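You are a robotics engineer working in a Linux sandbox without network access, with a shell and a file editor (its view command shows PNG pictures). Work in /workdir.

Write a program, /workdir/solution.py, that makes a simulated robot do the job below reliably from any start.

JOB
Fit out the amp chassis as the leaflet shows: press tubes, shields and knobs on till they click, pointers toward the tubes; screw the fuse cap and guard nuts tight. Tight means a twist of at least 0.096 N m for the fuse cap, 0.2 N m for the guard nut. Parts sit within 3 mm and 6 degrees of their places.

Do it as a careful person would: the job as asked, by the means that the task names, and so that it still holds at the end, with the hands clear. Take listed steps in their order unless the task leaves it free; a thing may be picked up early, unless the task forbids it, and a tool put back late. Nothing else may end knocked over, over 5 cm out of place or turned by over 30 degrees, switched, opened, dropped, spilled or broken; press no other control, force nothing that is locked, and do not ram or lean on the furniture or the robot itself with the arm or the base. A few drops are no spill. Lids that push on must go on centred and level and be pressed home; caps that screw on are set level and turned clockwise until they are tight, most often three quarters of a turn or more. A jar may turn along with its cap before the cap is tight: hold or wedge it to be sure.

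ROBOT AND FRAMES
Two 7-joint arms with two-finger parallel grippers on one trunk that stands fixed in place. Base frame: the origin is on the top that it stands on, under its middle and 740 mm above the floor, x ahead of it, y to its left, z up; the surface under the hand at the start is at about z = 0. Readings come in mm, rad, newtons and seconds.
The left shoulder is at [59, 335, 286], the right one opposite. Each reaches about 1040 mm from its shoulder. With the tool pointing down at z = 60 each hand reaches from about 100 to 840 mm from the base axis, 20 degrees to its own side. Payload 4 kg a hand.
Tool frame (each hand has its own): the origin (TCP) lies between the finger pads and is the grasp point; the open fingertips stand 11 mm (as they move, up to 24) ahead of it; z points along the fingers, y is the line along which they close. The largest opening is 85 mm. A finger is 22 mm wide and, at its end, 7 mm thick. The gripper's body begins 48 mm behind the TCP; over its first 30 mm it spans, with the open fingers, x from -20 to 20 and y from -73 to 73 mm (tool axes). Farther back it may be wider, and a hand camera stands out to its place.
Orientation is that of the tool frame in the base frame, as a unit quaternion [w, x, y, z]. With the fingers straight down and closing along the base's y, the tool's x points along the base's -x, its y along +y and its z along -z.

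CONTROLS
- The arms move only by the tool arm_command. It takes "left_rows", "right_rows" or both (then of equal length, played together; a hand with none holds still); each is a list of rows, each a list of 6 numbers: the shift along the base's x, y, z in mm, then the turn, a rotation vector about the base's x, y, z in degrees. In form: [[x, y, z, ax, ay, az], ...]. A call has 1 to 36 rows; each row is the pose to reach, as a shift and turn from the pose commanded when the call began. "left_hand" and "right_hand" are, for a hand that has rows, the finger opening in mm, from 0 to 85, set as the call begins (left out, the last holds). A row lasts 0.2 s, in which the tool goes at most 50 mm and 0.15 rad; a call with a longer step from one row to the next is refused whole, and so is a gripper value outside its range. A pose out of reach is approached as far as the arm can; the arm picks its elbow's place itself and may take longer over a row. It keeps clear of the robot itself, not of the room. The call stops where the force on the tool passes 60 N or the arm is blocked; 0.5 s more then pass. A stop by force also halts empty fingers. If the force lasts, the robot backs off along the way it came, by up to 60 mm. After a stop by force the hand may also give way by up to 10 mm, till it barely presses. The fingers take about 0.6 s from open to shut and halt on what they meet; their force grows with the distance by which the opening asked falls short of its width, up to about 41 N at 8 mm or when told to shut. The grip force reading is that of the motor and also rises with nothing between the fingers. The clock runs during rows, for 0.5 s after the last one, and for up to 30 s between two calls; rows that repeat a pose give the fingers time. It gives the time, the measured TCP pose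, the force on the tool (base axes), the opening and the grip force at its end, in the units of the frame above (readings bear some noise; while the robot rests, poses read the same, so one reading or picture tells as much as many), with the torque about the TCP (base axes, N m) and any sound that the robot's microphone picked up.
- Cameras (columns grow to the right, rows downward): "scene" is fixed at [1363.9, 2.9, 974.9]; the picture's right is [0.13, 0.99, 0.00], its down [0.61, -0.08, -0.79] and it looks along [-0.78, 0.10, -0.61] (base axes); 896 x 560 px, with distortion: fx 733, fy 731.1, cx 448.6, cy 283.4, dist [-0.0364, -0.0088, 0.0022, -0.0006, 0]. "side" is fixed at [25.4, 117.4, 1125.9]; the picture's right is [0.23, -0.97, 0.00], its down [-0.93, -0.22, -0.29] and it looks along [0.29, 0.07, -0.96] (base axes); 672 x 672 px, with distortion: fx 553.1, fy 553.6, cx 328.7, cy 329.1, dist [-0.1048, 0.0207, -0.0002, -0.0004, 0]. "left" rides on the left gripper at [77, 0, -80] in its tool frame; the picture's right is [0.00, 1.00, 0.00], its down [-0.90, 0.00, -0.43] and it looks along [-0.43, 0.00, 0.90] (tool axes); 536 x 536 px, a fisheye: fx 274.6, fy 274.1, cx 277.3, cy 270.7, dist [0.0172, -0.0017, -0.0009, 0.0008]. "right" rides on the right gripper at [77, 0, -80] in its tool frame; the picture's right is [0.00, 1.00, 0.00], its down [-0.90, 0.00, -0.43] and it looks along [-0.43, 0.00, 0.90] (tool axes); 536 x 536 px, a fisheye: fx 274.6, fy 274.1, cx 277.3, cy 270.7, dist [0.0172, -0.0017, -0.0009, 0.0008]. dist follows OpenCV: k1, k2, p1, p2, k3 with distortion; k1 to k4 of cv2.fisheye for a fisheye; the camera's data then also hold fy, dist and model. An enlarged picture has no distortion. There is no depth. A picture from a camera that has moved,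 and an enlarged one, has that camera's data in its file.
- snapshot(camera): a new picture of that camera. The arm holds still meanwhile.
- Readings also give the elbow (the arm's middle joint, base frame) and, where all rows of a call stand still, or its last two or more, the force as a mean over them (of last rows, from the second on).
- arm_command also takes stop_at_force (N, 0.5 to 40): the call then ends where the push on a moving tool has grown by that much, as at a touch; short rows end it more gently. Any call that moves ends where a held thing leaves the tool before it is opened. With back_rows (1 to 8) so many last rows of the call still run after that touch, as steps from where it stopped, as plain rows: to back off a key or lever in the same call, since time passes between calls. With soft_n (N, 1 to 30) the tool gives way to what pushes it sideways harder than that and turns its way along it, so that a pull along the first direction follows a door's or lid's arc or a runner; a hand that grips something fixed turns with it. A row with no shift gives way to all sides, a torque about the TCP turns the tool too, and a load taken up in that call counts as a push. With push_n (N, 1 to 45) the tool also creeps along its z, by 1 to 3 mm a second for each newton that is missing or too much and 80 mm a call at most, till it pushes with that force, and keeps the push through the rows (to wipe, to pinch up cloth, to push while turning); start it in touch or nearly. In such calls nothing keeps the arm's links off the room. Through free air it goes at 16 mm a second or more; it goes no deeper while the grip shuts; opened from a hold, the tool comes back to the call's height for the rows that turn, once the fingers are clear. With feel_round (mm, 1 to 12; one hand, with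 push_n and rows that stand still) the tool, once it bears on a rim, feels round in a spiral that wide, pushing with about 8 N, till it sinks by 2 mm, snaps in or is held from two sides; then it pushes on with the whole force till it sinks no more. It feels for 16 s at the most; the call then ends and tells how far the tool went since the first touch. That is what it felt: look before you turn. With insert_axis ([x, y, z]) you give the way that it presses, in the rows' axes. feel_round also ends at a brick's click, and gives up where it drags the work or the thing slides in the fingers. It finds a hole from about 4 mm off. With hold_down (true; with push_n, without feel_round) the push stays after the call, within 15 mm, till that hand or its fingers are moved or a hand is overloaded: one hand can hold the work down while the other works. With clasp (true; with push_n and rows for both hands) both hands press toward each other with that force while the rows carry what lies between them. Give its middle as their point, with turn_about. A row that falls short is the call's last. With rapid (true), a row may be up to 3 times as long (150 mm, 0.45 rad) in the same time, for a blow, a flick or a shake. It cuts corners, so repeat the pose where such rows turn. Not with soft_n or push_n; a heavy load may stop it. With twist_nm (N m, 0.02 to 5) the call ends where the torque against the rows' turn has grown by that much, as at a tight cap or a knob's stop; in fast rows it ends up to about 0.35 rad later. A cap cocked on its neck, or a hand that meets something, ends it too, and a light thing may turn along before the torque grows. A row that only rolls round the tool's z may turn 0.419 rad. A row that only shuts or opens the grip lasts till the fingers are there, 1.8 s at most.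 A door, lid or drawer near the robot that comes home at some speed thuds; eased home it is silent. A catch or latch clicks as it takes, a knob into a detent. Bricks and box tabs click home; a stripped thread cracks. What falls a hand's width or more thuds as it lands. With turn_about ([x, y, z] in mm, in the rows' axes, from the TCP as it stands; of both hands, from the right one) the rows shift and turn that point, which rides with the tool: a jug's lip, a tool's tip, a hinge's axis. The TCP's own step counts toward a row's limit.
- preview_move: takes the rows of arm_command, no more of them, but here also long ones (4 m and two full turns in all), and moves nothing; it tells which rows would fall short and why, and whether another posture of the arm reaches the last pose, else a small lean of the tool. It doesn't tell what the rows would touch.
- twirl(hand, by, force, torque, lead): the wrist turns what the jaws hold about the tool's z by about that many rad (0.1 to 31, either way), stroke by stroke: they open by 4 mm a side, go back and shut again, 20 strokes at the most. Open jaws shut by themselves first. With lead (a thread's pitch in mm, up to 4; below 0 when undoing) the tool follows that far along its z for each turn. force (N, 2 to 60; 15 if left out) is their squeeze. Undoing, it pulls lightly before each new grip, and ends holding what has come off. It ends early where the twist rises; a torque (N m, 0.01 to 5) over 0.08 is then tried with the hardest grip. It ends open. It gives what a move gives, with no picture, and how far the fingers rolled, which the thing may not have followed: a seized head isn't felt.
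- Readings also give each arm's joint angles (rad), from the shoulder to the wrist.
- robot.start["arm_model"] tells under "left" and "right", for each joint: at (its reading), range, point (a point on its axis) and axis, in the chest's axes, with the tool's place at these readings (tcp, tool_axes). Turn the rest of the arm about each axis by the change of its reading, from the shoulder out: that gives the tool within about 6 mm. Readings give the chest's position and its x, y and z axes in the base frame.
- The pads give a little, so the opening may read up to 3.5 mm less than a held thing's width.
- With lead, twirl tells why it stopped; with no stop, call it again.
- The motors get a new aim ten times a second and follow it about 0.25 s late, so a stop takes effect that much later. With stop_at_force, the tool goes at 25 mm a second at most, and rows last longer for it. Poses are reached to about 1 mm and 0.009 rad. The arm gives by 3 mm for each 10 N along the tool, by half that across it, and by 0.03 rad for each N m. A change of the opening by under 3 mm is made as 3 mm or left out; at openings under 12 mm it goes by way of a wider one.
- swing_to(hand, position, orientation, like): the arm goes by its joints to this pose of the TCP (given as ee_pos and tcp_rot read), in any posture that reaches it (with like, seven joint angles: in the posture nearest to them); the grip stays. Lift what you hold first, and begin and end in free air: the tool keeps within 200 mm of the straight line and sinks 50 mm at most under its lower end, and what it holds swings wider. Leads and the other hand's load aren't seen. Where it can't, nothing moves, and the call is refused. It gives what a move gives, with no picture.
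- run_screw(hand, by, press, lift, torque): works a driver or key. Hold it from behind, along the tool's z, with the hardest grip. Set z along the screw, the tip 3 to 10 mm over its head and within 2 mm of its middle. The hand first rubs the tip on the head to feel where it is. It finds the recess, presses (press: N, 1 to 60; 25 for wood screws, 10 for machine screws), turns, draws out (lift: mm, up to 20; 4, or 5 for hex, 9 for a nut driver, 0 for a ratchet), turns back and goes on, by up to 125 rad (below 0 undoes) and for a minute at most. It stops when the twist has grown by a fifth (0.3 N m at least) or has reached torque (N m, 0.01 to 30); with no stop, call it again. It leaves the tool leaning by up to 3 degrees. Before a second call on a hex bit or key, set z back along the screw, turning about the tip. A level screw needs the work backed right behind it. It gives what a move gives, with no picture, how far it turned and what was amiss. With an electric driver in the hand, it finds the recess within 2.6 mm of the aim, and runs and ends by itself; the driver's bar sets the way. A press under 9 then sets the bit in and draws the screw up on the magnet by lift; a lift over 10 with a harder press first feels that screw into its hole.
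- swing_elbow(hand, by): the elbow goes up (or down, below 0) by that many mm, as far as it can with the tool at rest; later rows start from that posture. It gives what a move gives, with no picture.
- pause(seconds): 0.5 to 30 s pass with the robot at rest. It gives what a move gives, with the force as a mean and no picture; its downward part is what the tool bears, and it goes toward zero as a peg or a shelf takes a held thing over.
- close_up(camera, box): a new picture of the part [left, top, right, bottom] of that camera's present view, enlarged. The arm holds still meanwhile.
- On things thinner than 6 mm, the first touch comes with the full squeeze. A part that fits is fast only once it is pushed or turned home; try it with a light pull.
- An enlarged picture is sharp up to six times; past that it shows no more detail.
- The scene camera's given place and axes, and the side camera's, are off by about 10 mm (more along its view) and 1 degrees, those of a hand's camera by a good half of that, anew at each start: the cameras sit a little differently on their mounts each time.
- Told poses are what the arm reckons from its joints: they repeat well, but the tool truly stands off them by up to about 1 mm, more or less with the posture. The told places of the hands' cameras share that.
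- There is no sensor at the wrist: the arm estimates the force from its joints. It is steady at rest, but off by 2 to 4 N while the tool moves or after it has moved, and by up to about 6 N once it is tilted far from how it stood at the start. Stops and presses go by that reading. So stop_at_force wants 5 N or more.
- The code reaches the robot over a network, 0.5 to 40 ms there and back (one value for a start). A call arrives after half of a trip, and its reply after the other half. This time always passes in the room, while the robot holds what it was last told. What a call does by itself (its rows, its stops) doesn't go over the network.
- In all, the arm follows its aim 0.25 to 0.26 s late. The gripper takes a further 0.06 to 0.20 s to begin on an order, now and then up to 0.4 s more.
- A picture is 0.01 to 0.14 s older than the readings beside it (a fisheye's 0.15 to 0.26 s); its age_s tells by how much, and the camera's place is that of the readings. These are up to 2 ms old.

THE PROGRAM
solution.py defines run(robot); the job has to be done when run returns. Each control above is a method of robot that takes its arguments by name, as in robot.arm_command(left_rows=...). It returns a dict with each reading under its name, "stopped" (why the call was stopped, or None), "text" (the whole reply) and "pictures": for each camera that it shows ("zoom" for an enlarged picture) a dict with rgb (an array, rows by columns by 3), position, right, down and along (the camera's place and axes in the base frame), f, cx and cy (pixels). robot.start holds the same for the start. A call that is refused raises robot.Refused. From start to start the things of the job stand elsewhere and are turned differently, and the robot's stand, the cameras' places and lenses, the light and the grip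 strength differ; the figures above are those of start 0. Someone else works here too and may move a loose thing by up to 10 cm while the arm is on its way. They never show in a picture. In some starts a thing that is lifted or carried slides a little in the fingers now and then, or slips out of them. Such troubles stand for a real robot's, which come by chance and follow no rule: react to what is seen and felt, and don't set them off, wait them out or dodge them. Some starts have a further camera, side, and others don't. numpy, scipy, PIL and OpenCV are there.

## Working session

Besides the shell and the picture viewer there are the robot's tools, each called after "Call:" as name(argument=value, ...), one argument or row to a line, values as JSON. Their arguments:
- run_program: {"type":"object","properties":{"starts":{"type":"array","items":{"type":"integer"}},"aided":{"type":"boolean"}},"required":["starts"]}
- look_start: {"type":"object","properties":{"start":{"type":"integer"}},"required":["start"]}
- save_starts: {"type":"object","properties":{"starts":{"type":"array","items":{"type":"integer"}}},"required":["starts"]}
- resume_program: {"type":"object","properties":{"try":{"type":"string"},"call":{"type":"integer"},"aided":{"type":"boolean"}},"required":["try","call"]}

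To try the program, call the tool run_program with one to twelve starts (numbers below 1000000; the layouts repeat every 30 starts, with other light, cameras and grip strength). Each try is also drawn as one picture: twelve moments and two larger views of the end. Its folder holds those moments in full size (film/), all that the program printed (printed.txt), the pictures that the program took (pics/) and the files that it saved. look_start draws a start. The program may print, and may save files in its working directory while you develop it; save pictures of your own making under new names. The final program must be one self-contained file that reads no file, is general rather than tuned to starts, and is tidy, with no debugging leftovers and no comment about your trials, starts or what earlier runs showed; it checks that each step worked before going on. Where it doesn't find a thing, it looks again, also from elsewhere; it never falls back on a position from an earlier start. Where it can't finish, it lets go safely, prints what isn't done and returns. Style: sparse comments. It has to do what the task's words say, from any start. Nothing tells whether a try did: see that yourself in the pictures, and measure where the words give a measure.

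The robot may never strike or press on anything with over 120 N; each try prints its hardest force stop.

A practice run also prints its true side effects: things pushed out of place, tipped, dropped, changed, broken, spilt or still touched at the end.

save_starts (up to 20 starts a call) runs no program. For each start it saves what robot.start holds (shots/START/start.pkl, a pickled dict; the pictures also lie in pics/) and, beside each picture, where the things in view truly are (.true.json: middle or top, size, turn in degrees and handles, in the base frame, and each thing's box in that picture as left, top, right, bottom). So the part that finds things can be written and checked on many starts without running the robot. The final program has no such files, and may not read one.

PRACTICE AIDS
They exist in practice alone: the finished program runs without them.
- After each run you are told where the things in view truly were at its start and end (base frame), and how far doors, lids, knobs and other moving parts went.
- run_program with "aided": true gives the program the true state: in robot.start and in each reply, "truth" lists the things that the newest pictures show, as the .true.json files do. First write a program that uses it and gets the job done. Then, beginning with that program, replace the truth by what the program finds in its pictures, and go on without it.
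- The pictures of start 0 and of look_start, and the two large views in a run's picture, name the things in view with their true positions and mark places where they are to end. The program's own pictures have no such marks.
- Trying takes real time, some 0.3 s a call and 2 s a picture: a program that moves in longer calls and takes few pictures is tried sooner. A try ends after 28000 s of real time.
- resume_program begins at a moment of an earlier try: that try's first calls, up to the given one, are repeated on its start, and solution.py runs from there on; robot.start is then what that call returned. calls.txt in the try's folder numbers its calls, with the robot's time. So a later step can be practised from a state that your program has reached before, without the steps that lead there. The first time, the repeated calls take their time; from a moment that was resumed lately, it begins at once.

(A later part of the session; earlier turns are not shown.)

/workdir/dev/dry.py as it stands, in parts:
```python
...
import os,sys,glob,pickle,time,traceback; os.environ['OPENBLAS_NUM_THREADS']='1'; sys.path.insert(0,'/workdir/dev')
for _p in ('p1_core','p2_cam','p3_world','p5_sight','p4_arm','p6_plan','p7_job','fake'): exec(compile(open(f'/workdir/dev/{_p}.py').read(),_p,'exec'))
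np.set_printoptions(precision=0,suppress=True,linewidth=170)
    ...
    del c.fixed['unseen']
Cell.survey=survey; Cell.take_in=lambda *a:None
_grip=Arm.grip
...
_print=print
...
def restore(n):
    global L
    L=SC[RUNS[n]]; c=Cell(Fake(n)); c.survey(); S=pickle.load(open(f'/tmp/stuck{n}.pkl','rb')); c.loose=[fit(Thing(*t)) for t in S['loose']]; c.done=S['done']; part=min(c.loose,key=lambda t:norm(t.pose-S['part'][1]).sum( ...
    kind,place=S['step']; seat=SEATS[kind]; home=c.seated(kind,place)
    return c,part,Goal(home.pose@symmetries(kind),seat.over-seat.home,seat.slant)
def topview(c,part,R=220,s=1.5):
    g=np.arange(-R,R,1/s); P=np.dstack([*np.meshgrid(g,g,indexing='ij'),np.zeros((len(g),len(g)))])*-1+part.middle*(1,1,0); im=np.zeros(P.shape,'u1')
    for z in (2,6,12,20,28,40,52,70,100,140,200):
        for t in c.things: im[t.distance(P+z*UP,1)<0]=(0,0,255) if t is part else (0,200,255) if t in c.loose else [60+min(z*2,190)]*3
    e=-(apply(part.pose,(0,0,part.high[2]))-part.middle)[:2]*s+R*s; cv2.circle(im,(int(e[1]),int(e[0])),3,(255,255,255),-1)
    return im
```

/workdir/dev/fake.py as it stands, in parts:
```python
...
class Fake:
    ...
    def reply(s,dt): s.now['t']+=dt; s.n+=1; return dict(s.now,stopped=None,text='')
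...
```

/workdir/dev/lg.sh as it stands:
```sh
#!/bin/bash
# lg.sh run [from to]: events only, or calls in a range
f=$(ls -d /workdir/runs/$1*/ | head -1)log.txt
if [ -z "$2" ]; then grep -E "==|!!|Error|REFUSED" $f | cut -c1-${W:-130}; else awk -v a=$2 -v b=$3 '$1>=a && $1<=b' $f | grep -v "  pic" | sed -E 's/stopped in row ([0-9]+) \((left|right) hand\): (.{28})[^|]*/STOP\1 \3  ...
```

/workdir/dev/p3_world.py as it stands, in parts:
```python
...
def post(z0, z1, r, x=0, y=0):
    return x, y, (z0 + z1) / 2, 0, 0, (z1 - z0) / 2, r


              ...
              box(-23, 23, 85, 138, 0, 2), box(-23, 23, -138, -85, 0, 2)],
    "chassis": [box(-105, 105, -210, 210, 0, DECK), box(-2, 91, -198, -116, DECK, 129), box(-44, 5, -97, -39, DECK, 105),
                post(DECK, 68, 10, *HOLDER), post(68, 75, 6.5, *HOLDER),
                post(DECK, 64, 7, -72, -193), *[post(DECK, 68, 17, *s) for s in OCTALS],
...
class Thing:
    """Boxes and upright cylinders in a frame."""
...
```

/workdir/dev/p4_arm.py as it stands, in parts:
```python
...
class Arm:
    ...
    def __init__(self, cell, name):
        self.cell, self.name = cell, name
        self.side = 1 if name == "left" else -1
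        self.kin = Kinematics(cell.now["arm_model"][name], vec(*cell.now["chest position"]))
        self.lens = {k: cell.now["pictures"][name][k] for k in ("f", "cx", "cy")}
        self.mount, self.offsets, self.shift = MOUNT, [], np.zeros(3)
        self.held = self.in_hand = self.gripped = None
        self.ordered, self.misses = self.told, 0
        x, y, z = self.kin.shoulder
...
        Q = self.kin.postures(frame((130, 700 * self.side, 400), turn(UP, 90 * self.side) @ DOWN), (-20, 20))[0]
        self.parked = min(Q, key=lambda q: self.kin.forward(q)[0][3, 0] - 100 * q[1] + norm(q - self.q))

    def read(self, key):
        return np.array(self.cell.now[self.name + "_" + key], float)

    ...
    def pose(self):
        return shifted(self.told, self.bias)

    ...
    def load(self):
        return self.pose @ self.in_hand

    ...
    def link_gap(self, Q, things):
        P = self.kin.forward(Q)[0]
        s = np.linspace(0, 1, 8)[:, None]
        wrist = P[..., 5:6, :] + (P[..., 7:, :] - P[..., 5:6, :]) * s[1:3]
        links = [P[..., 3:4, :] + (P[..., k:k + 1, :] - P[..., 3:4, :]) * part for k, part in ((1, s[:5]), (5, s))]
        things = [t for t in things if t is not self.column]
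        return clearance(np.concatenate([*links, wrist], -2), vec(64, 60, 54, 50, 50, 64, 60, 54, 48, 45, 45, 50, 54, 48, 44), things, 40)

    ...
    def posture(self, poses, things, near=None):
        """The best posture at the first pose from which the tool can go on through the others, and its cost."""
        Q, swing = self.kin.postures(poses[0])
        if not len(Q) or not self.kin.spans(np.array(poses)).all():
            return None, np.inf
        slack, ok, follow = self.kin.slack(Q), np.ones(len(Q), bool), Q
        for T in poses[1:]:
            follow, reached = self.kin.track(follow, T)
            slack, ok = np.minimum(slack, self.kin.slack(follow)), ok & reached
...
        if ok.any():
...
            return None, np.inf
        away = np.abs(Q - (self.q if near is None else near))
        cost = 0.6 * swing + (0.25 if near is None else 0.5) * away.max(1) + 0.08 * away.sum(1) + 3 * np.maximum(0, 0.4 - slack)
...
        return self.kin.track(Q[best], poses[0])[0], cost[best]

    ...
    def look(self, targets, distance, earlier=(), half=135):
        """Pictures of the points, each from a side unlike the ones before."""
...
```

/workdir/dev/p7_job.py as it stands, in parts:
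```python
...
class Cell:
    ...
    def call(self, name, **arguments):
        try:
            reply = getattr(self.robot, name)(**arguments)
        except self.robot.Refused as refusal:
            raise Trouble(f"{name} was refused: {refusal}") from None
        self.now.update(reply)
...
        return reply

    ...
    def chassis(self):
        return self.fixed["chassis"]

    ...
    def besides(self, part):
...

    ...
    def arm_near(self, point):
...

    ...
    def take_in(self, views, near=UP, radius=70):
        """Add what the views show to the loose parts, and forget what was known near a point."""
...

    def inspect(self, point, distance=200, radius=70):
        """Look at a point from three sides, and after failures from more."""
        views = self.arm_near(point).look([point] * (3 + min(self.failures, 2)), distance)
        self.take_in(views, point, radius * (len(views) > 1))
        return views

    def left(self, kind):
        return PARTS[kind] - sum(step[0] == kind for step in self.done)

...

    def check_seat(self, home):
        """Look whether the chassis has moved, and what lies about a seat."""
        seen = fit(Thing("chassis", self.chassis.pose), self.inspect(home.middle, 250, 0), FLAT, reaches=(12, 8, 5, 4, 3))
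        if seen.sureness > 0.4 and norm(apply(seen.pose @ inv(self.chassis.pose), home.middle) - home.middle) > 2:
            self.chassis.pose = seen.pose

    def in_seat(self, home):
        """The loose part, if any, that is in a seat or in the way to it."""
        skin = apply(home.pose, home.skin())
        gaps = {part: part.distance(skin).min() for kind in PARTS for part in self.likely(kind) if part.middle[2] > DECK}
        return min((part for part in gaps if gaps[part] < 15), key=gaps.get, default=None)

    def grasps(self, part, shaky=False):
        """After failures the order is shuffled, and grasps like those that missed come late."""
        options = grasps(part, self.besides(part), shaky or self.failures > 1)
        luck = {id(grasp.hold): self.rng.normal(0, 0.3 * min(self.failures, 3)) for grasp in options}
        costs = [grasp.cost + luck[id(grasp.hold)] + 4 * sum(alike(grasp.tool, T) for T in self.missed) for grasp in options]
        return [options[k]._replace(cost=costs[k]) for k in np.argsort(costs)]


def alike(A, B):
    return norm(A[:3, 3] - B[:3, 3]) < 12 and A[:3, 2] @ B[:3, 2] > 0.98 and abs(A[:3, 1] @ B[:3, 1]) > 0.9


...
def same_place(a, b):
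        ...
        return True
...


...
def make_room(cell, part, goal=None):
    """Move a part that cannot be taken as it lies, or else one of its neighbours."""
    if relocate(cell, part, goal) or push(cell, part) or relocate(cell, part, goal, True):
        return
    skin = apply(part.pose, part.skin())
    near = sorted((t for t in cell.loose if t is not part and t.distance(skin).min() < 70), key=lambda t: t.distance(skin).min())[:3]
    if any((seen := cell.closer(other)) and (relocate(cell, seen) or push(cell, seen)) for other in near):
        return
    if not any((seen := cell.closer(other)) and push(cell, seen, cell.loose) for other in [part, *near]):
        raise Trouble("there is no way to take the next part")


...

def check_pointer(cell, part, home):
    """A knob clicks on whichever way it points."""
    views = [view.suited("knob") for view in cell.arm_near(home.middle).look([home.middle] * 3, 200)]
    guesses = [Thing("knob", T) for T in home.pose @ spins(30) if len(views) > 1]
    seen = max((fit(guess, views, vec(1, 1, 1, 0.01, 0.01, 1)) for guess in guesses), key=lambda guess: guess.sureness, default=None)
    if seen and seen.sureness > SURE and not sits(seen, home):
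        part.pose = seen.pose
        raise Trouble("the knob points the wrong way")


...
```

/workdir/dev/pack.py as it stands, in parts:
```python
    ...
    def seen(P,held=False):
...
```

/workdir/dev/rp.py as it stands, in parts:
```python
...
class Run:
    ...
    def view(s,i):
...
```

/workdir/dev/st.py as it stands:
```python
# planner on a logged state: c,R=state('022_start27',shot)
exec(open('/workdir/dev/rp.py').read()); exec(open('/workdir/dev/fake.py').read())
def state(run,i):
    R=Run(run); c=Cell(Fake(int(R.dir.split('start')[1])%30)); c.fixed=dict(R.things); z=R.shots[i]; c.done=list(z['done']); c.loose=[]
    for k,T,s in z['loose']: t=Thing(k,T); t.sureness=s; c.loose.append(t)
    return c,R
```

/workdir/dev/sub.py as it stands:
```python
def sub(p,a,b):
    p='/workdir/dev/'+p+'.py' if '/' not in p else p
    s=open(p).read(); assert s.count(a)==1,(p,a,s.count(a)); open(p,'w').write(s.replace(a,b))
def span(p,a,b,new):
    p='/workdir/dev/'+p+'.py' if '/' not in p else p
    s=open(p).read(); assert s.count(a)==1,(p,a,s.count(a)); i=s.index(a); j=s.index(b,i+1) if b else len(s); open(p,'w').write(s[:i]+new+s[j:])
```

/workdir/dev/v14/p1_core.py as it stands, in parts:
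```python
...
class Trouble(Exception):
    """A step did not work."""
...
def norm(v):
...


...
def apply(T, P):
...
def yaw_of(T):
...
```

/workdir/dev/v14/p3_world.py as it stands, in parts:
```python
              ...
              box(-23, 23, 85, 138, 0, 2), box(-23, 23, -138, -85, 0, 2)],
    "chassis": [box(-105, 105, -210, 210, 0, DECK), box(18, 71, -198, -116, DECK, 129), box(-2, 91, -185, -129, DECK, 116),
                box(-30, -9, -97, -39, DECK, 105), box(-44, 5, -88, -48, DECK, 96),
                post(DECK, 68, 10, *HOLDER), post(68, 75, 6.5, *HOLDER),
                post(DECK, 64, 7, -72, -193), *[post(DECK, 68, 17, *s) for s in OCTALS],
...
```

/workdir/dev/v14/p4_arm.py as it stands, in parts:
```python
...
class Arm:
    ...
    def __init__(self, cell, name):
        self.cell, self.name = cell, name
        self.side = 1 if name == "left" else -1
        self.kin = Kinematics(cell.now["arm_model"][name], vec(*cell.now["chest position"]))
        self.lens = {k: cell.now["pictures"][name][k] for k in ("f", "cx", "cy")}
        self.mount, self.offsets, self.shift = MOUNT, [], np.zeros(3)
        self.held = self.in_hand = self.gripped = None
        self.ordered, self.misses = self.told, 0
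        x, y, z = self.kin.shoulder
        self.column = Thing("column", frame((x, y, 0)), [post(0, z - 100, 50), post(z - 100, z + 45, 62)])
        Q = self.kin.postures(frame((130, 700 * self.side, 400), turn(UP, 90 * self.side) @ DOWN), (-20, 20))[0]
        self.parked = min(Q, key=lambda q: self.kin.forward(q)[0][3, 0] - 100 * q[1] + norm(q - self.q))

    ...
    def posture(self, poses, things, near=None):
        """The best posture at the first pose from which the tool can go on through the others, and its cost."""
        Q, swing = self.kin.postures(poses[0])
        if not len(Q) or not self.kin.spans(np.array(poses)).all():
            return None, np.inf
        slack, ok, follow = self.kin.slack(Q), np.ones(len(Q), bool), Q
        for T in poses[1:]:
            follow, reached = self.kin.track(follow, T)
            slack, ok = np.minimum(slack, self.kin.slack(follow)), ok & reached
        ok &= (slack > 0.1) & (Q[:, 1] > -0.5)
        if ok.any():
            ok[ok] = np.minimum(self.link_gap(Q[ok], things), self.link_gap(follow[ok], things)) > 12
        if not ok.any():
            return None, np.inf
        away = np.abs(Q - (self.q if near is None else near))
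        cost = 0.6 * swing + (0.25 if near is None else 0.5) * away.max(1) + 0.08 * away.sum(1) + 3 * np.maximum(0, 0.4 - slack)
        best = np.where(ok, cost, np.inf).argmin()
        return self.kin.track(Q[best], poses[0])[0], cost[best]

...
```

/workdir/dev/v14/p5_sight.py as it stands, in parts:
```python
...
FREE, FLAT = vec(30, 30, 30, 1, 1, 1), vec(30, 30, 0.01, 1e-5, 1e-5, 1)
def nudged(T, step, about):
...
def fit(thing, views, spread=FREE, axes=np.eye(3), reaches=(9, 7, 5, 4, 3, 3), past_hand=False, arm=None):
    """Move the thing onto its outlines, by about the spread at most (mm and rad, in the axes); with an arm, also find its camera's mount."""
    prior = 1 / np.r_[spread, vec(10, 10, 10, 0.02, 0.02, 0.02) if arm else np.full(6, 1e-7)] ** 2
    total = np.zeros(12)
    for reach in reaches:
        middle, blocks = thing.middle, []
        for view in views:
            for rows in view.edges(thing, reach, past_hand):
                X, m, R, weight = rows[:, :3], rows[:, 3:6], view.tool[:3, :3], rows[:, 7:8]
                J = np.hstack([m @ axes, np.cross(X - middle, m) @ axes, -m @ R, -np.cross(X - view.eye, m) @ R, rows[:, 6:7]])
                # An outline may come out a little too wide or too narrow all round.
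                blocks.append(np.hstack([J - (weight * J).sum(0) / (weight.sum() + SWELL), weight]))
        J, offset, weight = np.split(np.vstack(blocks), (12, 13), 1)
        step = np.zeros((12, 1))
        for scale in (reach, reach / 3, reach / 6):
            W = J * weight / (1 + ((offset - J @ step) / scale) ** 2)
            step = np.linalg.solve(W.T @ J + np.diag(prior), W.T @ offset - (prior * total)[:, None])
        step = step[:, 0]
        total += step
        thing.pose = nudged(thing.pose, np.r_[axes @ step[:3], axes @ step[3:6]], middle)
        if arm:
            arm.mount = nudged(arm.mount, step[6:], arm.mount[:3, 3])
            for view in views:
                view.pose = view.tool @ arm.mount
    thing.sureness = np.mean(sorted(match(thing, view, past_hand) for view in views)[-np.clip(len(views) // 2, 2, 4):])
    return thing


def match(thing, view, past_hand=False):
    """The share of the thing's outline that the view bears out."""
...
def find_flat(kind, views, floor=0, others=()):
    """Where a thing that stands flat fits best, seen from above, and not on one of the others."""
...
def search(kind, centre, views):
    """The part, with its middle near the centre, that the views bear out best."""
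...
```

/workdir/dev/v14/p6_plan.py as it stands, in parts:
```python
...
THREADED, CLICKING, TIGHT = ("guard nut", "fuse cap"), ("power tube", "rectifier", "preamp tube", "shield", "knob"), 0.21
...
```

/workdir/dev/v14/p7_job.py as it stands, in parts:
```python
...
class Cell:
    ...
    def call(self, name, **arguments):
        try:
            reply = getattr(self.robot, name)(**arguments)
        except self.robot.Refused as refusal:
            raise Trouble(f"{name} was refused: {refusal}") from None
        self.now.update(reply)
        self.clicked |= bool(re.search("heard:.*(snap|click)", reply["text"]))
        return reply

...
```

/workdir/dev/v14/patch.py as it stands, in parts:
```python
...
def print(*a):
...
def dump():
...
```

```bash
cd /workdir/dev; ls v14; cat > /tmp/e.py <<'E'
exec(open('/workdir/dev/sub.py').read())
sub('p3_world','''box(18, 71, -198, -116, DECK, 129), box(-2, 91, -185, -129, DECK, 116),
                box(-30, -9, -97, -39, DECK, 105), box(-44, 5, -88, -48, DECK, 96),
                post(DECK, 68, 10, *HOLDER)''','''box(-2, 91, -198, -116, DECK, 129), box(-44, 5, -97, -39, DECK, 105),
                post(DECK, 68, 10, *HOLDER)''')
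sub('p4_arm','[post(0, z - 100, 50), post(z - 100, z + 45, 62)]','[post(0, 34, 50), post(34, z - 100, 58), post(z - 100, z + 45, 62)]')
sub('p4_arm','''        ok &= (slack > 0.1) & (Q[:, 1] > -0.5)
        if ok.any():
            ok[ok] = np.minimum(self.link_gap(Q[ok], things), self.link_gap(follow[ok], things)) > 12
        if not ok.any():
            return None, np.inf
''','''        ok, room = ok & (slack > 0.1) & (Q[:, 1] > -0.5), np.zeros(len(Q))
        if ok.any():
            room[ok] = np.minimum(self.link_gap(Q[ok], things), self.link_gap(follow[ok], things))
        if room.max() < 12:
            return None, np.inf
''')
sub('p4_arm','''        best = np.where(ok, cost, np.inf).argmin()
''','''        cost += np.where(room < 12, np.inf, np.maximum(0, 32 - room) / 8)
        best = cost.argmin()
''')
sub('p7_job','''        self.clicked |= bool(re.search("heard:.*(snap|click)", reply["text"]))
''','''        for sound in re.findall("snap|click|pop", " ".join(re.findall("heard:.*", reply["text"]))):
            self.clicked = sound != "pop"
''')
E
python3 /tmp/e.py; git diff --stat 2>/dev/null; diff v14/p4_arm.py p4_arm.py | head -40; grep -h -o "heard:[^|]*" ../runs/02[1-5]*/log.txt | sed 's/ *\[.*//; s/ *cpu.*//; s/ *$//' | sort | uniq -c | sort -rn | head -20
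cat > hov.py <<'E'
# chassis check on the hover ('bring') pictures of insertions
exec(open('/workdir/dev/st.py').read())
rng=np.random.default_rng(0); out=[]
steps=[(k,p) for k,s in SEATS.items() for p in s.places]
for name in sys.argv[1:]:
    R=Run(name); ch=R.fixed['chassis']
    for i,z in enumerate(R.shots):
        if z['tag']!='bring' or not z['held'] or len(z['done'])>=len(steps): continue
        kind,place=steps[len(z['done'])]; home=apply(ch,(*place,60))
        if z['held'][0][0]!=kind or norm(z['held'][0][1][:2,3]-home[:2])>6: continue
        v=R.view(i); row=[]
        for d in (0,4,8,20,50):
            a=rng.random()*6.28; T=nudged(ch,vec(d*np.cos(a),d*np.sin(a),0,0,0,rng.normal()*d/400),home)
            m=match(Thing('chassis',T),v); s=fit(Thing('chassis',T),[v],FLAT,reaches=(8,5,4,3))
            row.append((m,s.sureness,norm(apply(s.pose@inv(T),home)-home)))
        out.append((name,i,kind,np.array(row)))
pickle.dump(out,open(f'/tmp/hov_{sys.argv[1]}.pkl','wb'))
E
python3 hov.py 025_start600 025_start601 025_start602 025_start603 025_start604 025_start605 025_start607 025_start608 025_start609 025_start610 025_start618 & python3 hov.py 022_start19 022_start20 022_start21 022_start22 022_start23 022_start24 022_start25 022_start26 022_start27 022_start28 022_start29 022_start41; wait
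python3 - <<'E'
import pickle,glob,numpy as np
np.set_printoptions(precision=2,suppress=True,linewidth=200)
O=[o for f in glob.glob('/tmp/hov_*.pkl') for o in pickle.load(open(f,'rb'))]
A=np.array([o[3] for o in O]); print(len(A))
for k,d in enumerate((0,4,8,20,50)): print(d,*[np.percentile(A[:,k,j],(0,1,5,50,95,99,100)) for j in range(3)])
for kind in dict.fromkeys(o[2] for o in O):
    B=np.array([o[3] for o in O if o[2]==kind]); print(kind,len(B),*[np.percentile(B[:,0,j],(0,5,50,95,100)) for j in range(3)],np.percentile(B[:,3,0],(50,95,100)))
E
```

```text
p1_core.py
p2_cam.py
p3_world.py
p4_arm.py
p5_sight.py
p6_plan.py
p7_job.py
patch.py
17c17
<         self.column = Thing("column", frame((x, y, 0)), [post(0, z - 100, 50), post(z - 100, z + 45, 62)])
---
>         self.column = Thing("column", frame((x, y, 0)), [post(0, 34, 50), post(34, z - 100, 58), post(z - 100, z + 45, 62)])
101c101
<         ok &= (slack > 0.1) & (Q[:, 1] > -0.5)
---
>         ok, room = ok & (slack > 0.1) & (Q[:, 1] > -0.5), np.zeros(len(Q))
103,104c103,104
<             ok[ok] = np.minimum(self.link_gap(Q[ok], things), self.link_gap(follow[ok], things)) > 12
<         if not ok.any():
---
>             room[ok] = np.minimum(self.link_gap(Q[ok], things), self.link_gap(follow[ok], things))
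>         if room.max() < 12:
108c108,109
<         best = np.where(ok, cost, np.inf).argmin()
---
>         cost += np.where(room < 12, np.inf, np.maximum(0, 32 - room) / 8)
>         best = cost.argmin()
    333 heard: snap
      5 heard: thud stopped (right hand): the held thing left the tool; the commanded pose is now the measured one
      4 heard: thud
      4 heard: pop
      1 heard: snap stopped in row 4 (left hand): the force on the tool changed by as much as was asked; the commanded pose now lies on the row's line, as far along as th
      1 heard: snap stopped in row 3 (left hand): the force on the tool changed by as much as was asked; the commanded pose now lies on the row's line, as far along as th
      1 heard: snap stopped in row 2 (left hand): the force on the tool passed its limit at 61 N (the readings are from after the stop); the commanded pose is now the mea
0Traceback (most recent call last):
  File "/workdir/dev/hov.py", line 6, in <module>
    R=Run(name); ch=R.fixed['chassis']
  File "<string>", line 14, in __init__
IndexError: list index out of range
Traceback (most recent call last):
  File "<stdin>", line 5, in <module>
IndexError: too many indices for array: array is 1-dimensional, but 3 were indexed
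```

```bash
cd /workdir/dev; ls ../runs | grep -E "^02[12]" | tr '\n' ' '; sed -i "s/z\['tag'\]!='bring'/z['tag']!='<lambda>'/" hov.py; python3 hov.py $(ls ../runs | grep ^025 | grep -v 606) & python3 hov.py $(ls ../runs | grep ^022); wait
cat > hov2.py <<'E'
import pickle,glob,numpy as np
np.set_printoptions(precision=2,suppress=True,linewidth=200)
O=[o for f in glob.glob('/tmp/hov_*.pkl') for o in pickle.load(open(f,'rb'))]
A=np.array([o[3] for o in O]); print(len(A))
for k,d in enumerate((0,4,8,20,50)): print(d,*[np.percentile(A[:,k,j],(0,1,5,50,95,99,100)) for j in range(3)])
for kind in dict.fromkeys(o[2] for o in O):
    B=np.array([o[3] for o in O if o[2]==kind]); print(kind,len(B),*[np.percentile(B[:,0,j],(0,5,50,95,100)) for j in range(3)],np.percentile(B[:,3,0],(50,95,100)))
E
python3 hov2.py
```

```text
021_start11 021_start12 021_start13 021_start14 021_start15 021_start16 021_start17 021_start18 022_start19 022_start20 022_start21 022_start22 022_start23 022_start24 022_start26 022_start27 022_start28 022_start29 022_start41 022_start55 385
0 [0.01 0.03 0.04 0.17 0.58 0.69 0.7 ] [0.02 0.03 0.05 0.21 0.61 0.7  0.76] [0.02 0.18 0.33 1.34 4.46 7.29 9.35]
4 [0.   0.01 0.02 0.08 0.23 0.3  0.36] [0.01 0.03 0.05 0.2  0.61 0.7  0.77] [ 0.74  1.29  2.43  4.18  6.67 10.   18.21]
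8 [0.   0.   0.01 0.04 0.11 0.15 0.2 ] [0.01 0.03 0.05 0.2  0.61 0.7  0.76] [ 2.54  4.25  5.52  8.   10.52 12.95 16.38]
20 [0.   0.   0.   0.01 0.03 0.05 0.12] [0.   0.   0.01 0.16 0.61 0.71 0.77] [ 0.3   2.03  4.02 19.25 21.72 22.9  25.51]
50 [0.   0.   0.   0.   0.03 0.05 0.08] [0.   0.   0.   0.02 0.2  0.35 0.47] [ 0.    0.02  1.   13.95 30.83 41.49 57.59]
power tube 46 [0.08 0.11 0.35 0.7  0.7 ] [0.09 0.13 0.4  0.72 0.76] [0.04 0.19 1.19 2.24 3.07] [0.02 0.04 0.05]
rectifier 23 [0.23 0.27 0.44 0.6  0.64] [0.29 0.3  0.45 0.63 0.65] [0.15 0.36 0.74 1.76 1.93] [0.01 0.03 0.04]
guard 23 [0.04 0.04 0.07 0.15 0.17] [0.04 0.04 0.09 0.18 0.19] [0.68 0.88 2.13 3.41 3.49] [0.   0.01 0.02]
guard nut 47 [0.01 0.03 0.2  0.6  0.63] [0.02 0.04 0.23 0.61 0.66] [0.22 0.34 1.26 3.42 5.48] [0.   0.04 0.05]
preamp tube 69 [0.02 0.05 0.11 0.57 0.62] [0.03 0.06 0.12 0.59 0.66] [0.2  0.38 1.59 4.3  6.92] [0.01 0.03 0.03]
shield 68 [0.03 0.06 0.14 0.34 0.47] [0.04 0.07 0.17 0.35 0.47] [0.19 0.36 1.22 3.12 3.48] [0.01 0.02 0.06]
fuse 22 [0.09 0.11 0.24 0.4  0.43] [0.1  0.12 0.33 0.47 0.52] [0.02 0.58 3.27 8.32 9.35] [0.   0.04 0.12]
fuse cap 22 [0.04 0.06 0.23 0.31 0.37] [0.05 0.06 0.24 0.38 0.42] [0.31 0.4  1.47 5.38 7.64] [0.   0.02 0.04]
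knob 65 [0.02 0.04 0.16 0.26 0.31] [0.03 0.04 0.18 0.28 0.32] [0.27 0.34 1.05 5.23 7.26] [0.   0.02 0.05]
```

```bash
cd /workdir/dev; cat > chk.py <<'E'
# check_seat views of the logs: can a moved chassis be found again
exec(open('/workdir/dev/st.py').read())
import re
rng=np.random.default_rng(0)
steps=[(k,p) for k,s in SEATS.items() for p in s.places]
for name in sys.argv[1:]:
    R=Run(name); ch=R.fixed['chassis']; L=open(R.dir+'/log.txt').read()
    pairs=re.findall(r'(\d+) \d+ == check \[.*?\n(?:.*\n)*?(\d+) \d+ == checked',L); seen=set()
    for a,b in pairs:
        I=[i for i,z in enumerate(R.shots) if int(a)<z['call']<=int(b)]; home=R.shots[I[0]]['target']; key=(tuple(home.round()),len(I)>3)
        if key in seen and '606' not in name: continue
        seen.add(key); V=[R.view(i) for i in I]; tr=[t for t in R.shots[I[-1]]['truth'] if t['name']=='amp chassis']; row=[]
        err=lambda s:norm(apply(s.pose@inv(ch),home)-home)
        for d in (0,15,30):
            u=rng.random()*6.28; T=nudged(ch,vec(d*np.cos(u),d*np.sin(u),0,0,0,rng.normal()*d/300),home)
            s=fit(Thing('chassis',T),V,FLAT,reaches=(25,18,12,8,5,4,3)); row.append(f'{d}: s{s.sureness:.2f} e{err(s):.1f}')
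        f=find_flat('chassis',V); f=f and fit(f,V,FLAT,reaches=(25,18,12,8,5,4,3))
        print(name[4:],a,steps[len(R.shots[I[0]]['done'])][0],len(I),*row,'flat',f and f's{f.sureness:.2f} e{err(f):.1f} yaw{yaw_of(f.pose)-yaw_of(ch):.1f}',sep=' | ',flush=True)
E
python3 chk.py $(ls ../runs | grep ^025) > /tmp/c1.txt & python3 chk.py $(ls ../runs | grep ^022) > /tmp/c2.txt; wait; cat /tmp/c1.txt /tmp/c2.txt
```

```text
start600 | 163 | power tube | 4 | 0: s0.80 e0.7 | 15: s0.80 e0.7 | 30: s0.30 e53.2 | flat | s0.80 e0.7 yaw0.1
start600 | 297 | guard | 4 | 0: s0.59 e0.4 | 15: s0.59 e0.4 | 30: s0.22 e54.6 | flat | s0.59 e0.4 yaw0.2
start600 | 351 | guard nut | 4 | 0: s0.54 e0.8 | 15: s0.54 e0.8 | 30: s0.54 e0.8 | flat | s0.54 e0.8 yaw0.2
start602 | 663 | shield | 4 | 0: s0.27 e0.3 | 15: s0.27 e0.3 | 30: s0.27 e0.3 | flat | s0.27 e0.3 yaw0.2
start603 | 659 | shield | 4 | 0: s0.52 e0.4 | 15: s0.52 e0.4 | 30: s0.52 e0.4 | flat | s0.51 e0.4 yaw-0.1
start603 | 974 | knob | 4 | 0: s0.18 e0.8 | 15: s0.18 e0.8 | 30: s0.18 e0.8 | flat | s0.18 e0.8 yaw-0.4
start604 | 328 | guard nut | 4 | 0: s0.51 e0.5 | 15: s0.51 e0.5 | 30: s0.06 e24.7 | flat | s0.51 e0.5 yaw-0.2
start605 | 897 | knob | 4 | 0: s0.33 e0.4 | 15: s0.33 e0.4 | 30: s0.16 e63.6 | flat | s0.33 e0.4 yaw0.3
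start606 | 525 | preamp tube | 4 | 0: s0.63 e0.4 | 15: s0.63 e0.4 | 30: s0.63 e0.4 | flat | s0.63 e0.4 yaw0.0
start606 | 583 | preamp tube | 4 | 0: s0.56 e0.4 | 15: s0.56 e0.4 | 30: s0.56 e0.4 | flat | s0.56 e0.4 yaw-0.0
start606 | 611 | preamp tube | 4 | 0: s0.48 e0.3 | 15: s0.49 e0.3 | 30: s0.48 e0.3 | flat | s0.49 e0.3 yaw-0.2
start606 | 1062 | knob | 4 | 0: s0.23 e0.3 | 15: s0.23 e0.3 | 30: s0.23 e0.3 | flat | s0.23 e0.3 yaw0.1
start606 | 1084 | knob | 4 | 0: s0.25 e11.5 | 15: s0.25 e11.5 | 30: s0.17 e51.5 | flat | s0.25 e11.5 yaw-4.8
start606 | 1145 | knob | 5 | 0: s0.26 e12.3 | 15: s0.26 e12.3 | 30: s0.26 e12.3 | flat | s0.26 e12.3 yaw-4.5
start606 | 1177 | knob | 5 | 0: s0.27 e12.2 | 15: s0.27 e12.2 | 30: s0.16 e55.3 | flat | s0.27 e12.2 yaw-4.7
start606 | 1207 | knob | 5 | 0: s0.26 e12.4 | 15: s0.26 e12.4 | 30: s0.04 e53.2 | flat | s0.26 e12.4 yaw-4.5
start606 | 1242 | knob | 5 | 0: s0.23 e12.1 | 15: s0.24 e12.1 | 30: s0.23 e12.1 | flat | s0.23 e12.1 yaw-4.5
start606 | 1273 | knob | 5 | 0: s0.27 e12.0 | 15: s0.27 e12.0 | 30: s0.27 e12.0 | flat | s0.27 e12.0 yaw-4.5
start606 | 1316 | knob | 5 | 0: s0.26 e11.8 | 15: s0.26 e11.8 | 30: s0.26 e11.8 | flat | s0.26 e11.8 yaw-4.6
start606 | 1351 | knob | 5 | 0: s0.23 e11.8 | 15: s0.23 e11.8 | 30: s0.23 e11.8 | flat | s0.23 e11.8 yaw-4.5
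start606 | 1382 | knob | 5 | 0: s0.28 e11.7 | 15: s0.28 e11.7 | 30: s0.28 e11.7 | flat | s0.28 e11.7 yaw-4.6
start606 | 1425 | knob | 5 | 0: s0.28 e11.8 | 15: s0.28 e11.8 | 30: s0.28 e11.8 | flat | s0.28 e11.8 yaw-4.6
start608 | 840 | fuse cap | 4 | 0: s0.45 e0.6 | 15: s0.44 e0.6 | 30: s0.45 e0.6 | flat | s0.44 e0.6 yaw0.2
start610 | 95 | power tube | 4 | 0: s0.74 e0.4 | 15: s0.74 e0.4 | 30: s0.74 e0.4 | flat | s0.74 e0.4 yaw-0.0
start618 | 467 | preamp tube | 4 | 0: s0.54 e0.3 | 15: s0.54 e0.3 | 30: s0.54 e0.3 | flat | s0.54 e0.3 yaw0.1
start618 | 1065 | knob | 4 | 0: s0.25 e0.5 | 15: s0.25 e0.5 | 30: s0.25 e0.5 | flat | s0.25 e0.5 yaw-0.1
start21 | 948 | knob | 4 | 0: s0.26 e0.2 | 15: s0.26 e0.2 | 30: s0.26 e0.2 | flat | s0.26 e0.2 yaw-0.0
start22 | 983 | knob | 4 | 0: s0.29 e0.2 | 15: s0.29 e0.2 | 30: s0.29 e0.2 | flat | s0.29 e0.2 yaw0.1
start23 | 726 | fuse cap | 4 | 0: s0.53 e0.8 | 15: s0.53 e0.8 | 30: s0.53 e0.8 | flat | s0.53 e0.8 yaw-0.2
start24 | 224 | guard nut | 4 | 0: s0.63 e0.6 | 15: s0.63 e0.6 | 30: s0.63 e0.6 | flat | s0.63 e0.6 yaw0.0
start26 | 607 | shield | 4 | 0: s0.50 e0.2 | 15: s0.50 e0.2 | 30: s0.50 e0.2 | flat | s0.50 e0.2 yaw-0.2
start27 | 973 | knob | 4 | 0: s0.21 e0.4 | 15: s0.21 e0.4 | 30: s0.22 e0.4 | flat | s0.22 e0.4 yaw-0.0
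start27 | 1081 | knob | 4 | 0: s0.18 e0.1 | 15: s0.18 e0.1 | 30: s0.10 e52.3 | flat | s0.18 e0.1 yaw-0.1
start28 | 604 | shield | 4 | 0: s0.43 e0.9 | 15: s0.43 e0.9 | 30: s0.23 e60.2 | flat | s0.43 e0.9 yaw-0.2
start55 | 667 | fuse cap | 4 | 0: s0.41 e0.7 | 15: s0.41 e0.7 | 30: s0.41 e0.7 | flat | s0.41 e0.7 yaw-0.3
```

```bash
cd /workdir/dev; cat > /tmp/e.py <<'E'
exec(open('/workdir/dev/sub.py').read())
span('p7_job','    def inspect(self, point','    def left(self','''    def circle(self, point, distance):
        """Views of a point from three sides, and after failures from more."""
        return self.arm_near(point).look([point] * (3 + min(self.failures, 2)), distance)

    def inspect(self, point, distance):
        views = self.circle(point, distance)
        self.take_in(views, point, 70 * (len(views) > 1))

''')
span('p7_job','    def check_seat(self','    def in_seat(self','''    def check_seat(self, home):
        """Look what lies about a seat, and follow the chassis if it has been moved; whether it has."""
        views, moved = self.circle(home.middle, 250), False
        if len(views) > 1 and (seen := find_flat("chassis", views)):
            least = max(fit(self.chassis, views, reaches=()).sureness, 0.12)
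            fit(seen, views, FLAT, reaches=(25, 18, 12, 8, 5, 4, 3))
            moved = seen.sureness > least and norm(apply(seen.pose @ inv(self.chassis.pose), home.middle) - home.middle) > 2
        if moved:
            self.chassis.pose = seen.pose
            seated = [self.seated(*step) for step in self.done]
            self.loose = [part for part in self.loose if not any(t.kind == part.kind and same_place(part, t) for t in seated)]
        self.take_in(views, home.middle, 0)
        return moved

''')
span('p7_job','    def grasps(self, part','def alike(','''    def grasps(self, part, shaky=False):
        """After failures the order is shuffled; grasps come late where one has missed, and not at all where two have."""
        options = grasps(part, self.besides(part), shaky or self.failures > 1)
        luck = {id(grasp.hold): self.rng.normal(0, 0.3 * min(self.failures, 3)) for grasp in options}
        misses = [sum(alike(grasp.tool, T) for T in self.missed) for grasp in options]
        costs = [grasp.cost + luck[id(grasp.hold)] + 4 * count for grasp, count in zip(options, misses)]
        return [options[k]._replace(cost=costs[k]) for k in np.argsort(costs) if misses[k] < 2]


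''')
sub('p7_job','''        raise Trouble("there is no way to take the next part")''','''        cell.missed.clear()
        raise Trouble("there is no way to take the next part")''')
sub('p7_job','''cell.arm_near(home.middle).look([home.middle] * 3, 200)]''','''cell.circle(home.middle, 200)]''')
sub('p7_job','''        check_pointer(cell, part, home)
''','''        check_pointer(cell, part, home)
    if kind not in THREADED + CLICKING and cell.check_seat(home):
        raise Trouble("the chassis has been moved")
''')
sub('p5_sight','"""Move the thing onto its outlines, by about the spread at most (mm and rad, in the axes); with an arm, also find its camera\'s mount."""','"""Move the thing onto its outlines, by about the spread at most (mm and rad); with an arm, also find its camera\'s mount."""')
E
python3 /tmp/e.py; grep -n "axes" p5_sight.py p7_job.py p6_plan.py | head; grep -n "take_in\|inspect(" p7_job.py
sed -i 's/^Cell.survey=survey; /Cell.survey=survey; find_flat=lambda *a:None; /' dry.py
python3 dry.py $(seq 0 2 29) > /tmp/dry_a.txt 2>&1 & python3 dry.py $(seq 1 2 29) > /tmp/dry_b.txt 2>&1; wait; sort -n /tmp/dry_?.txt | sed 's/preamp tube/pre/g; s/power tube/pow/g; s/guard nut/nut/g' | cut -c1-300
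```

```text
p5_sight.py:139:def fit(thing, views, spread=FREE, axes=np.eye(3), reaches=(9, 7, 5, 4, 3, 3), past_hand=False, arm=None):
p5_sight.py:148:                J = np.hstack([m @ axes, np.cross(X - middle, m) @ axes, -m @ R, -np.cross(X - view.eye, m) @ R, rows[:, 6:7]])
p5_sight.py:158:        thing.pose = nudged(thing.pose, np.r_[axes @ step[:3], axes @ step[3:6]], middle)
p5_sight.py:209:        uv = view.project((points[::1 + len(points) // 48] - middle) @ R.swapaxes(1, 2) + p[:, None])
p6_plan.py:63:    return clearance(balls[:, :3] @ poses[..., :3, :3].swapaxes(-1, -2) + poses[..., None, :3, 3], balls[:, 3], things, 8)
p6_plan.py:213:    axes = [*ring(1, 8), np.cross(part.pose[2, :3], UP)]
p6_plan.py:214:    leans = [frame((0, 0, up), turn(axis, lean)) for lean, up in ((20, 4.5), (35, 8), (35, 14), (45, 12), (45, 16)) for axis in axes]
71:        self.take_in(views)
94:    def take_in(self, views, near=UP, radius=70):
108:    def inspect(self, point, distance):
110:        self.take_in(views, point, 70 * (len(views) > 1))
123:            self.inspect(near, 300)
127:                self.take_in(views[-20:], near, 0)
143:        self.inspect(part.middle, 300 if part.kind == "guard" else 200)
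159:        self.take_in(views, home.middle, 0)
0 robot 1122 cpu 26 PUSH pow 56; PUT pow t93>90 s90 w33; PUT pre t91>90 s90 w21; PUSH pre 108; PUT pre t89>90 s90 w21
1 robot 1269 cpu 32 PUSH pre 53; PUT pre t91>90 s90 w21; PUSH pre 81; PUT pre t89>90 s90 w21; PUT fuse cap t90>0 s98 w24; PUT knob t0>0 s15 w32
2 robot 711 cpu 22 PUSH pre 56; PUT pre t91>90 s90 w21; PUT pre t89>90 s90 w21; !! there is no way to take the next part
3 robot 1280 cpu 27 PUT pre t89>90 s110 w21; PUSH pre 108; PUT pre t91>90 s90 w21; PUSH pre 56; PUT pre t91>90 s90 w21
4 robot 1118 cpu 42 PUSH pre 56; PUT pre t91>90 s90 w21; PUT knob t0>0 s38 w32; PUT knob t0>0 s0 w11; PUT knob t0>0 s15 w23
5 robot 1123 cpu 21 PUT pre t114>90 s110 w21; PUT pre t89>90 s90 w21; PUT shield t90>90 s90 w62
6 robot 1279 cpu 36 PUSH pow 18; PUSH pre 111; PUT pre t89>90 s110 w21; PUSH pre 143; PUT pre t91>90 s90 w21; PUT shield t90>90 s90 w32; PUT knob t0>0 s45 w32
7 robot 1054 cpu 23 PUSH pre 81; PUT pre t90>90 s90 w21; PUT shield t90>90 s110 w32
8 robot 1390 cpu 38 PUT pow t93>90 s110 w33; PUSH pre 36; PUT pre t90>90 s75 w21; PUT pre t90>90 s90 w59; PUT shield t90>90 s110 w32 x2; PUT fuse cap t89>90 s105 w24; PUT knob t0>0 s15 w32
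9 robot 1265 cpu 50 PUT pre t91>90 s90 w21; PUT shield t90>90 s90 w32; PUT knob t0>0 s0 w11 x2; PUT knob t0>0 s15 w23
10 robot 1199 cpu 32 PUT nut t44>0 s45 w25; PUT pre t90>90 s90 w21; PUSH pre 56; PUT pre t90>90 s90 w21; PUT shield t90>90 s90 w62; PUSH knob 81; PUT knob t0>0 s0 w32
11 robot 1261 cpu 39 PUT pre t113>90 s110 w21; PUT shield t90>90 s90 w32; PUSH! pre 146; PUSH pre 81; PUT pre t90>90 s90 w21; PUT shield t90>90 s90 w32
12 robot 1407 cpu 35 ROLL! pre 30; PUSH pre 186; PUT pre t90>90 s90 w21; PUT shield t90>90 s90 w32; PUT shield t90>90 s90 w62; PUT fuse cap t90>90 s106 w24; PUT fuse cap t90>0 s90 w24
13 robot 1549 cpu 36 PUT pow t94>90 s90 w30; PUT pre t83>90 s110 w21; PUSH pre 108; PUT shield t90>0 s60 w32; PUT shield t90>90 s90 w32; PUT knob t0>0 s15 w32; PUSH knob 18; PUT knob t0>0 s30 w32
14 robot 1089 cpu 22 PUT pow t93>90 s90 w30; PUSH pre 21; PUT shield t90>90 s90 w62
15 robot 1418 cpu 33 PUT pow t93>90 s90 w30; PUT rectifier t90>90 s90 w38; PUT pre t89>90 s90 w21; PUT pre t91>90 s90 w59 x2; PUT shield t90>90 s135 w32
16 robot 1285 cpu 34 PUT nut t36>0 s60 w25; PUSH pre 146; PUT pre t90>90 s90 w21; PUSH pre 143; PUT pre t89>90 s60 w21; PUT pre t91>90 s90 w21; PUSH knob 21
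17 robot 1176 cpu 33 PUT nut t90>0 s82 w25; PUSH pre 111; PUT pre t91>90 s90 w21; PUT shield t90>0 s60 w32; PUT shield t90>90 s110 w32; PUT knob t0>0 s15 w32
18 robot 1488 cpu 40 PUSH pre 56; PUSH pre 108; PUT pre t90>90 s75 w21; PUSH pre 186; PUT pre t90>90 s90 w21; PUT shield t90>90 s90 w62; PUT shield t104>0 s60 w32; PUT knob t90>125 s90 w21; PUT knob t125>0 s109 w33
19 robot 1565 cpu 41 PUT pow t94>90 s75 w30; PUT nut t34>0 s60 w25; PUSH pre 146; PUT pre t91>90 s90 w21; PUSH pre 143; PUT shield t90>90 s135 w32; PUT shield t90>90 s90 w62; PUT knob t0>0 s15 w32
20 robot 1323 cpu 47 PUT rectifier t87>90 s90 w38; PUSH pow 81; PUT pow t93>90 s90 w33; PUT shield t90>90 s90 w32; PUT shield t90>0 s60 w32; PUT knob t0>0 s0 w11; PUT knob t0>0 s15 w23; PUT knob t23>0 s0 w11
21 robot 1413 cpu 37 PUT pow t93>90 s90 w30; PUSH nut 143; PUT nut t40>0 s38 w25; PUT pre t91>90 s90 w59; PUSH pre 111; PUT fuse cap t90>0 s90 w24; PUSH knob 18; PUT knob t0>0 s52 w32
22 robot 1233 cpu 39 PUT pow t94>90 s90 w33; PUSH pre 56; PUT pre t90>90 s90 w21; PUSH pre 108; PUT pre t91>90 s90 w21; PUT shield t90>0 s60 w32; PUT fuse cap t90>0 s75 w24; PUT knob t0>0 s0 w11; PUT knob t0>0 s52 w32
23 robot 1092 cpu 26 PUSH pre 146; PUT pre t90>90 s90 w21; PUT shield t90>90 s110 w32; PUT fuse cap t90>0 s75 w24
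24 robot 1132 cpu 29 PUSH pre 111; PUT shield t90>90 s135 w32; PUT knob t0>0 s15 w32; !! there is no way to take the next part
25 robot 999 cpu 21 PUT shield t101>90 s110 w32
26 robot 1090 cpu 19 PUT pre t89>90 s90 w21; PUSH pre 81; PUT pre t91>90 s90 w21
27 robot 1302 cpu 34 PUSH pre 56; PUT pre t90>90 s90 w21; PUT pre t91>90 s90 w21; PUSH pre 111; PUT pre t90>90 s90 w21; PUT shield t90>90 s90 w32; PUT fuse cap t90>0 s75 w24; PUSH knob 36; PUT knob t0>0 s38 w32
28 robot 970 cpu 22 PUT shield t90>90 s90 w32; PUT knob t0>0 s15 w32
29 robot 1251 cpu 38 PUSH nut 143; PUT nut t41>0 s38 w25; PUSH pre 146; PUT pre t91>90 s90 w21; PUSH pre 143; PUT pre t89>90 s90 w21; PUT shield t90>90 s90 w62; PUT knob t0>0 s45 w32
```

```bash
cd /workdir/dev; cat > /tmp/a.py <<'E'
import sys; sys.argv=sys.argv[:1]
exec(open('/workdir/dev/dry.py').read())
ims=[]
for n in (2,24):
    c,part,goal=restore(n); _print(n,part.kind,part.middle,part.axis*100,[(t.kind,t.pose[:2,3],round(yaw_of(t.pose))) for t in c.fixed.values() if t.kind in('chassis','tube tray','parts tray')],len(grasps(part,c.besides(part),True)))
    ims.append(topview(c,part))
cv2.imwrite('/workdir/view/a.png',np.hstack(ims))
E
python3 /tmp/a.py; W=200 ./lg.sh 025_start602 | grep -A14 "install shield (-16, 165)" | head -40 | grep -v check; W=200 ./lg.sh 022_start24 | grep -A22 "install knob" | tail -32 | grep -v check
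```

```text
2 shield [184. 301.  16.] [100.  -2.   0.] [('chassis', array([275.,  70.]), 0), ('parts tray', array([ 314., -270.]), 0), ('tube tray', array([280., 415.]), 0)] 0
24 knob [158. -90.  14.] [-41.  -3.  91.] [('chassis', array([253., 154.]), 0), ('parts tray', array([ 315., -170.]), 0), ('tube tray', array([280., 515.]), 0)] 13
650 1581 == install shield (-16, 165)
656 1593 == closer shield [182.2 301.3  15.9] -> [183.1 302.1  15.9] t90.0 err[-0.9  1.1 -0.1] dt0.0 s0.56
656 1593 == relocate shield
656 1593 == pick left slant180 w62 open76 tilt53 cost5.7 hold [ 0.  31.3 14.5]
663 1610 !! the fingers missed the shield
663 1610 == install shield (-16, 165)
679 1658 == closer shield [183.1 302.1  15.9] -> [182.7 302.1  15.9] t90.0 err[-1.3  1.1 -0.1] dt0.0 s0.62
679 1658 == relocate shield
679 1658 == pick left slant180 w62 open76 tilt53 cost10.8 hold [ 0.  31.3 14.5]
685 1674 !! the fingers missed the shield
685 1674 == install shield (-16, 165)
705 1728 == closer shield [182.7 302.1  15.9] -> [182.8 301.8  15.9] t90.0 err[-1.2  0.8 -0.1] dt0.0 s0.59
705 1728 == relocate shield
705 1728 == pick left slant180 w62 open76 tilt53 cost15.6 hold [ 0.  31.3 10.5]
713 1747 !! the fingers missed the shield
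713 1747 == install shield (-16, 165)
734 1800 == closer shield [182.8 301.8  15.9] -> [182.9 301.9  15.9] t90.0 err[-1.1  0.9 -0.1] dt0.0 s0.58
734 1800 == push shield ('right', array([188.6, 293.8,  59.6]), array([ 0.7, 30. , -0. ]), np.True_)
749 1844 !! the shield had to be moved
749 1844 == install shield (-16, 165)
776 1914 == closer shield [182.8 317.3  15.9] -> [181.2 296.3  15.9] t90.0 err[-0.8  0.3 -0.1] dt-0.0 s0.60
776 1914 == relocate shield
776 1914 == pick left slant180 w62 open68 tilt53 cost24.2 hold [ 4.  31.3 14.5]
784 1931 !! the fingers missed the shield
784 1931 == install shield (-16, 165)
806 1990 == closer shield [181.2 296.3  15.9] -> [181.3 296.4  15.9] t90.0 err[-0.7  0.4 -0.1] dt0.0 s0.58
806 1990 == relocate shield
806 1990 == pick left slant180 w62 open68 tilt53 cost28.5 hold [ 4.  31.3 14.5]
813 2011 !! the fingers missed the shield
813 2011 == install shield (-16, 165)
840 2093 == closer knob [157.4 -90.7  15.1] -> [155.5 -89.1  13.5] t24.0 err[-0.5 -0.1  0.5] dt-0.0 dyaw-2.1 s0.38
840 2093 == relocate knob
840 2093 == relocated False
840 2093 == push knob None
840 2093 == relocate knob
840 2093 == relocated False
846 2109 == closer knob [ 132.7 -144.2   10.6] -> [ 129.1 -145.3   10.6] t0.0 s0.42
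846 2109 == relocate knob
846 2109 == pick left slant0 w11.2 open25.2 tilt0 cost2.5 hold [ 0.  0. 39.]
864 2149 == relocated True
864 2149 == install knob (-78, -15)
874 2173 == closer knob [157.9 -90.8  13.6] -> [155.  -88.8  12.6] t23.2 err[-1.   0.2 -0.4] dt-0.8 dyaw-5.3 s0.41
874 2173 == relocate knob
874 2173 == pick right slant30 w32 open38 tilt25 cost11.0 hold [-8.5 -3.  31.3]
890 2207 == relocated True
890 2207 == install knob (-78, -15)
898 2229 == closer knob [ 209.8 -146.4   18.3] -> [ 206.6 -146.8   18.6] t0.0 err[-1.4 -0.8 -0.4] dt0.0 dyaw-1.2 s0.52
898 2229 == relocate knob
898 2229 == pick left slant0 w11.2 open25.2 tilt0 cost2.5 hold [ 0.  0. 39.]
916 2273 == relocated True
916 2273 == install knob (-78, -15)
925 2296 == closer knob [ 310.1 -166.6   18.7] -> [ 307.2 -166.5   18.6] t0.0 err[-0.8 -0.5 -0.4] dt0.0 dyaw-0.8 s0.54
925 2296 == pick right slant0 w11.2 open25.2 tilt0 cost3.4 hold [ 0.  0. 39.]
959 2374 == install knob (-78, 50)
971 2406 == closer knob [ 130.5 -166.3   10.7] -> [ 127.9 -166.4   10.6] t0.0 s0.53
971 2406 == relocate knob
971 2406 == pick left slant0 w11.2 open25.2 tilt0 cost2.5 hold [ 0.  0. 39.]
989 2460 == relocated True
989 2460 == install knob (-78, 50)
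998 2485 == closer knob [ 329.7 -166.3   18.7] -> [ 327.3 -168.4   18.6] t0.0 s0.57
998 2485 == pick right slant0 w11.2 open25.2 tilt0 cost3.0 hold [ 0.  0. 39.]
1037 2576 !! All parts are fitted.
```

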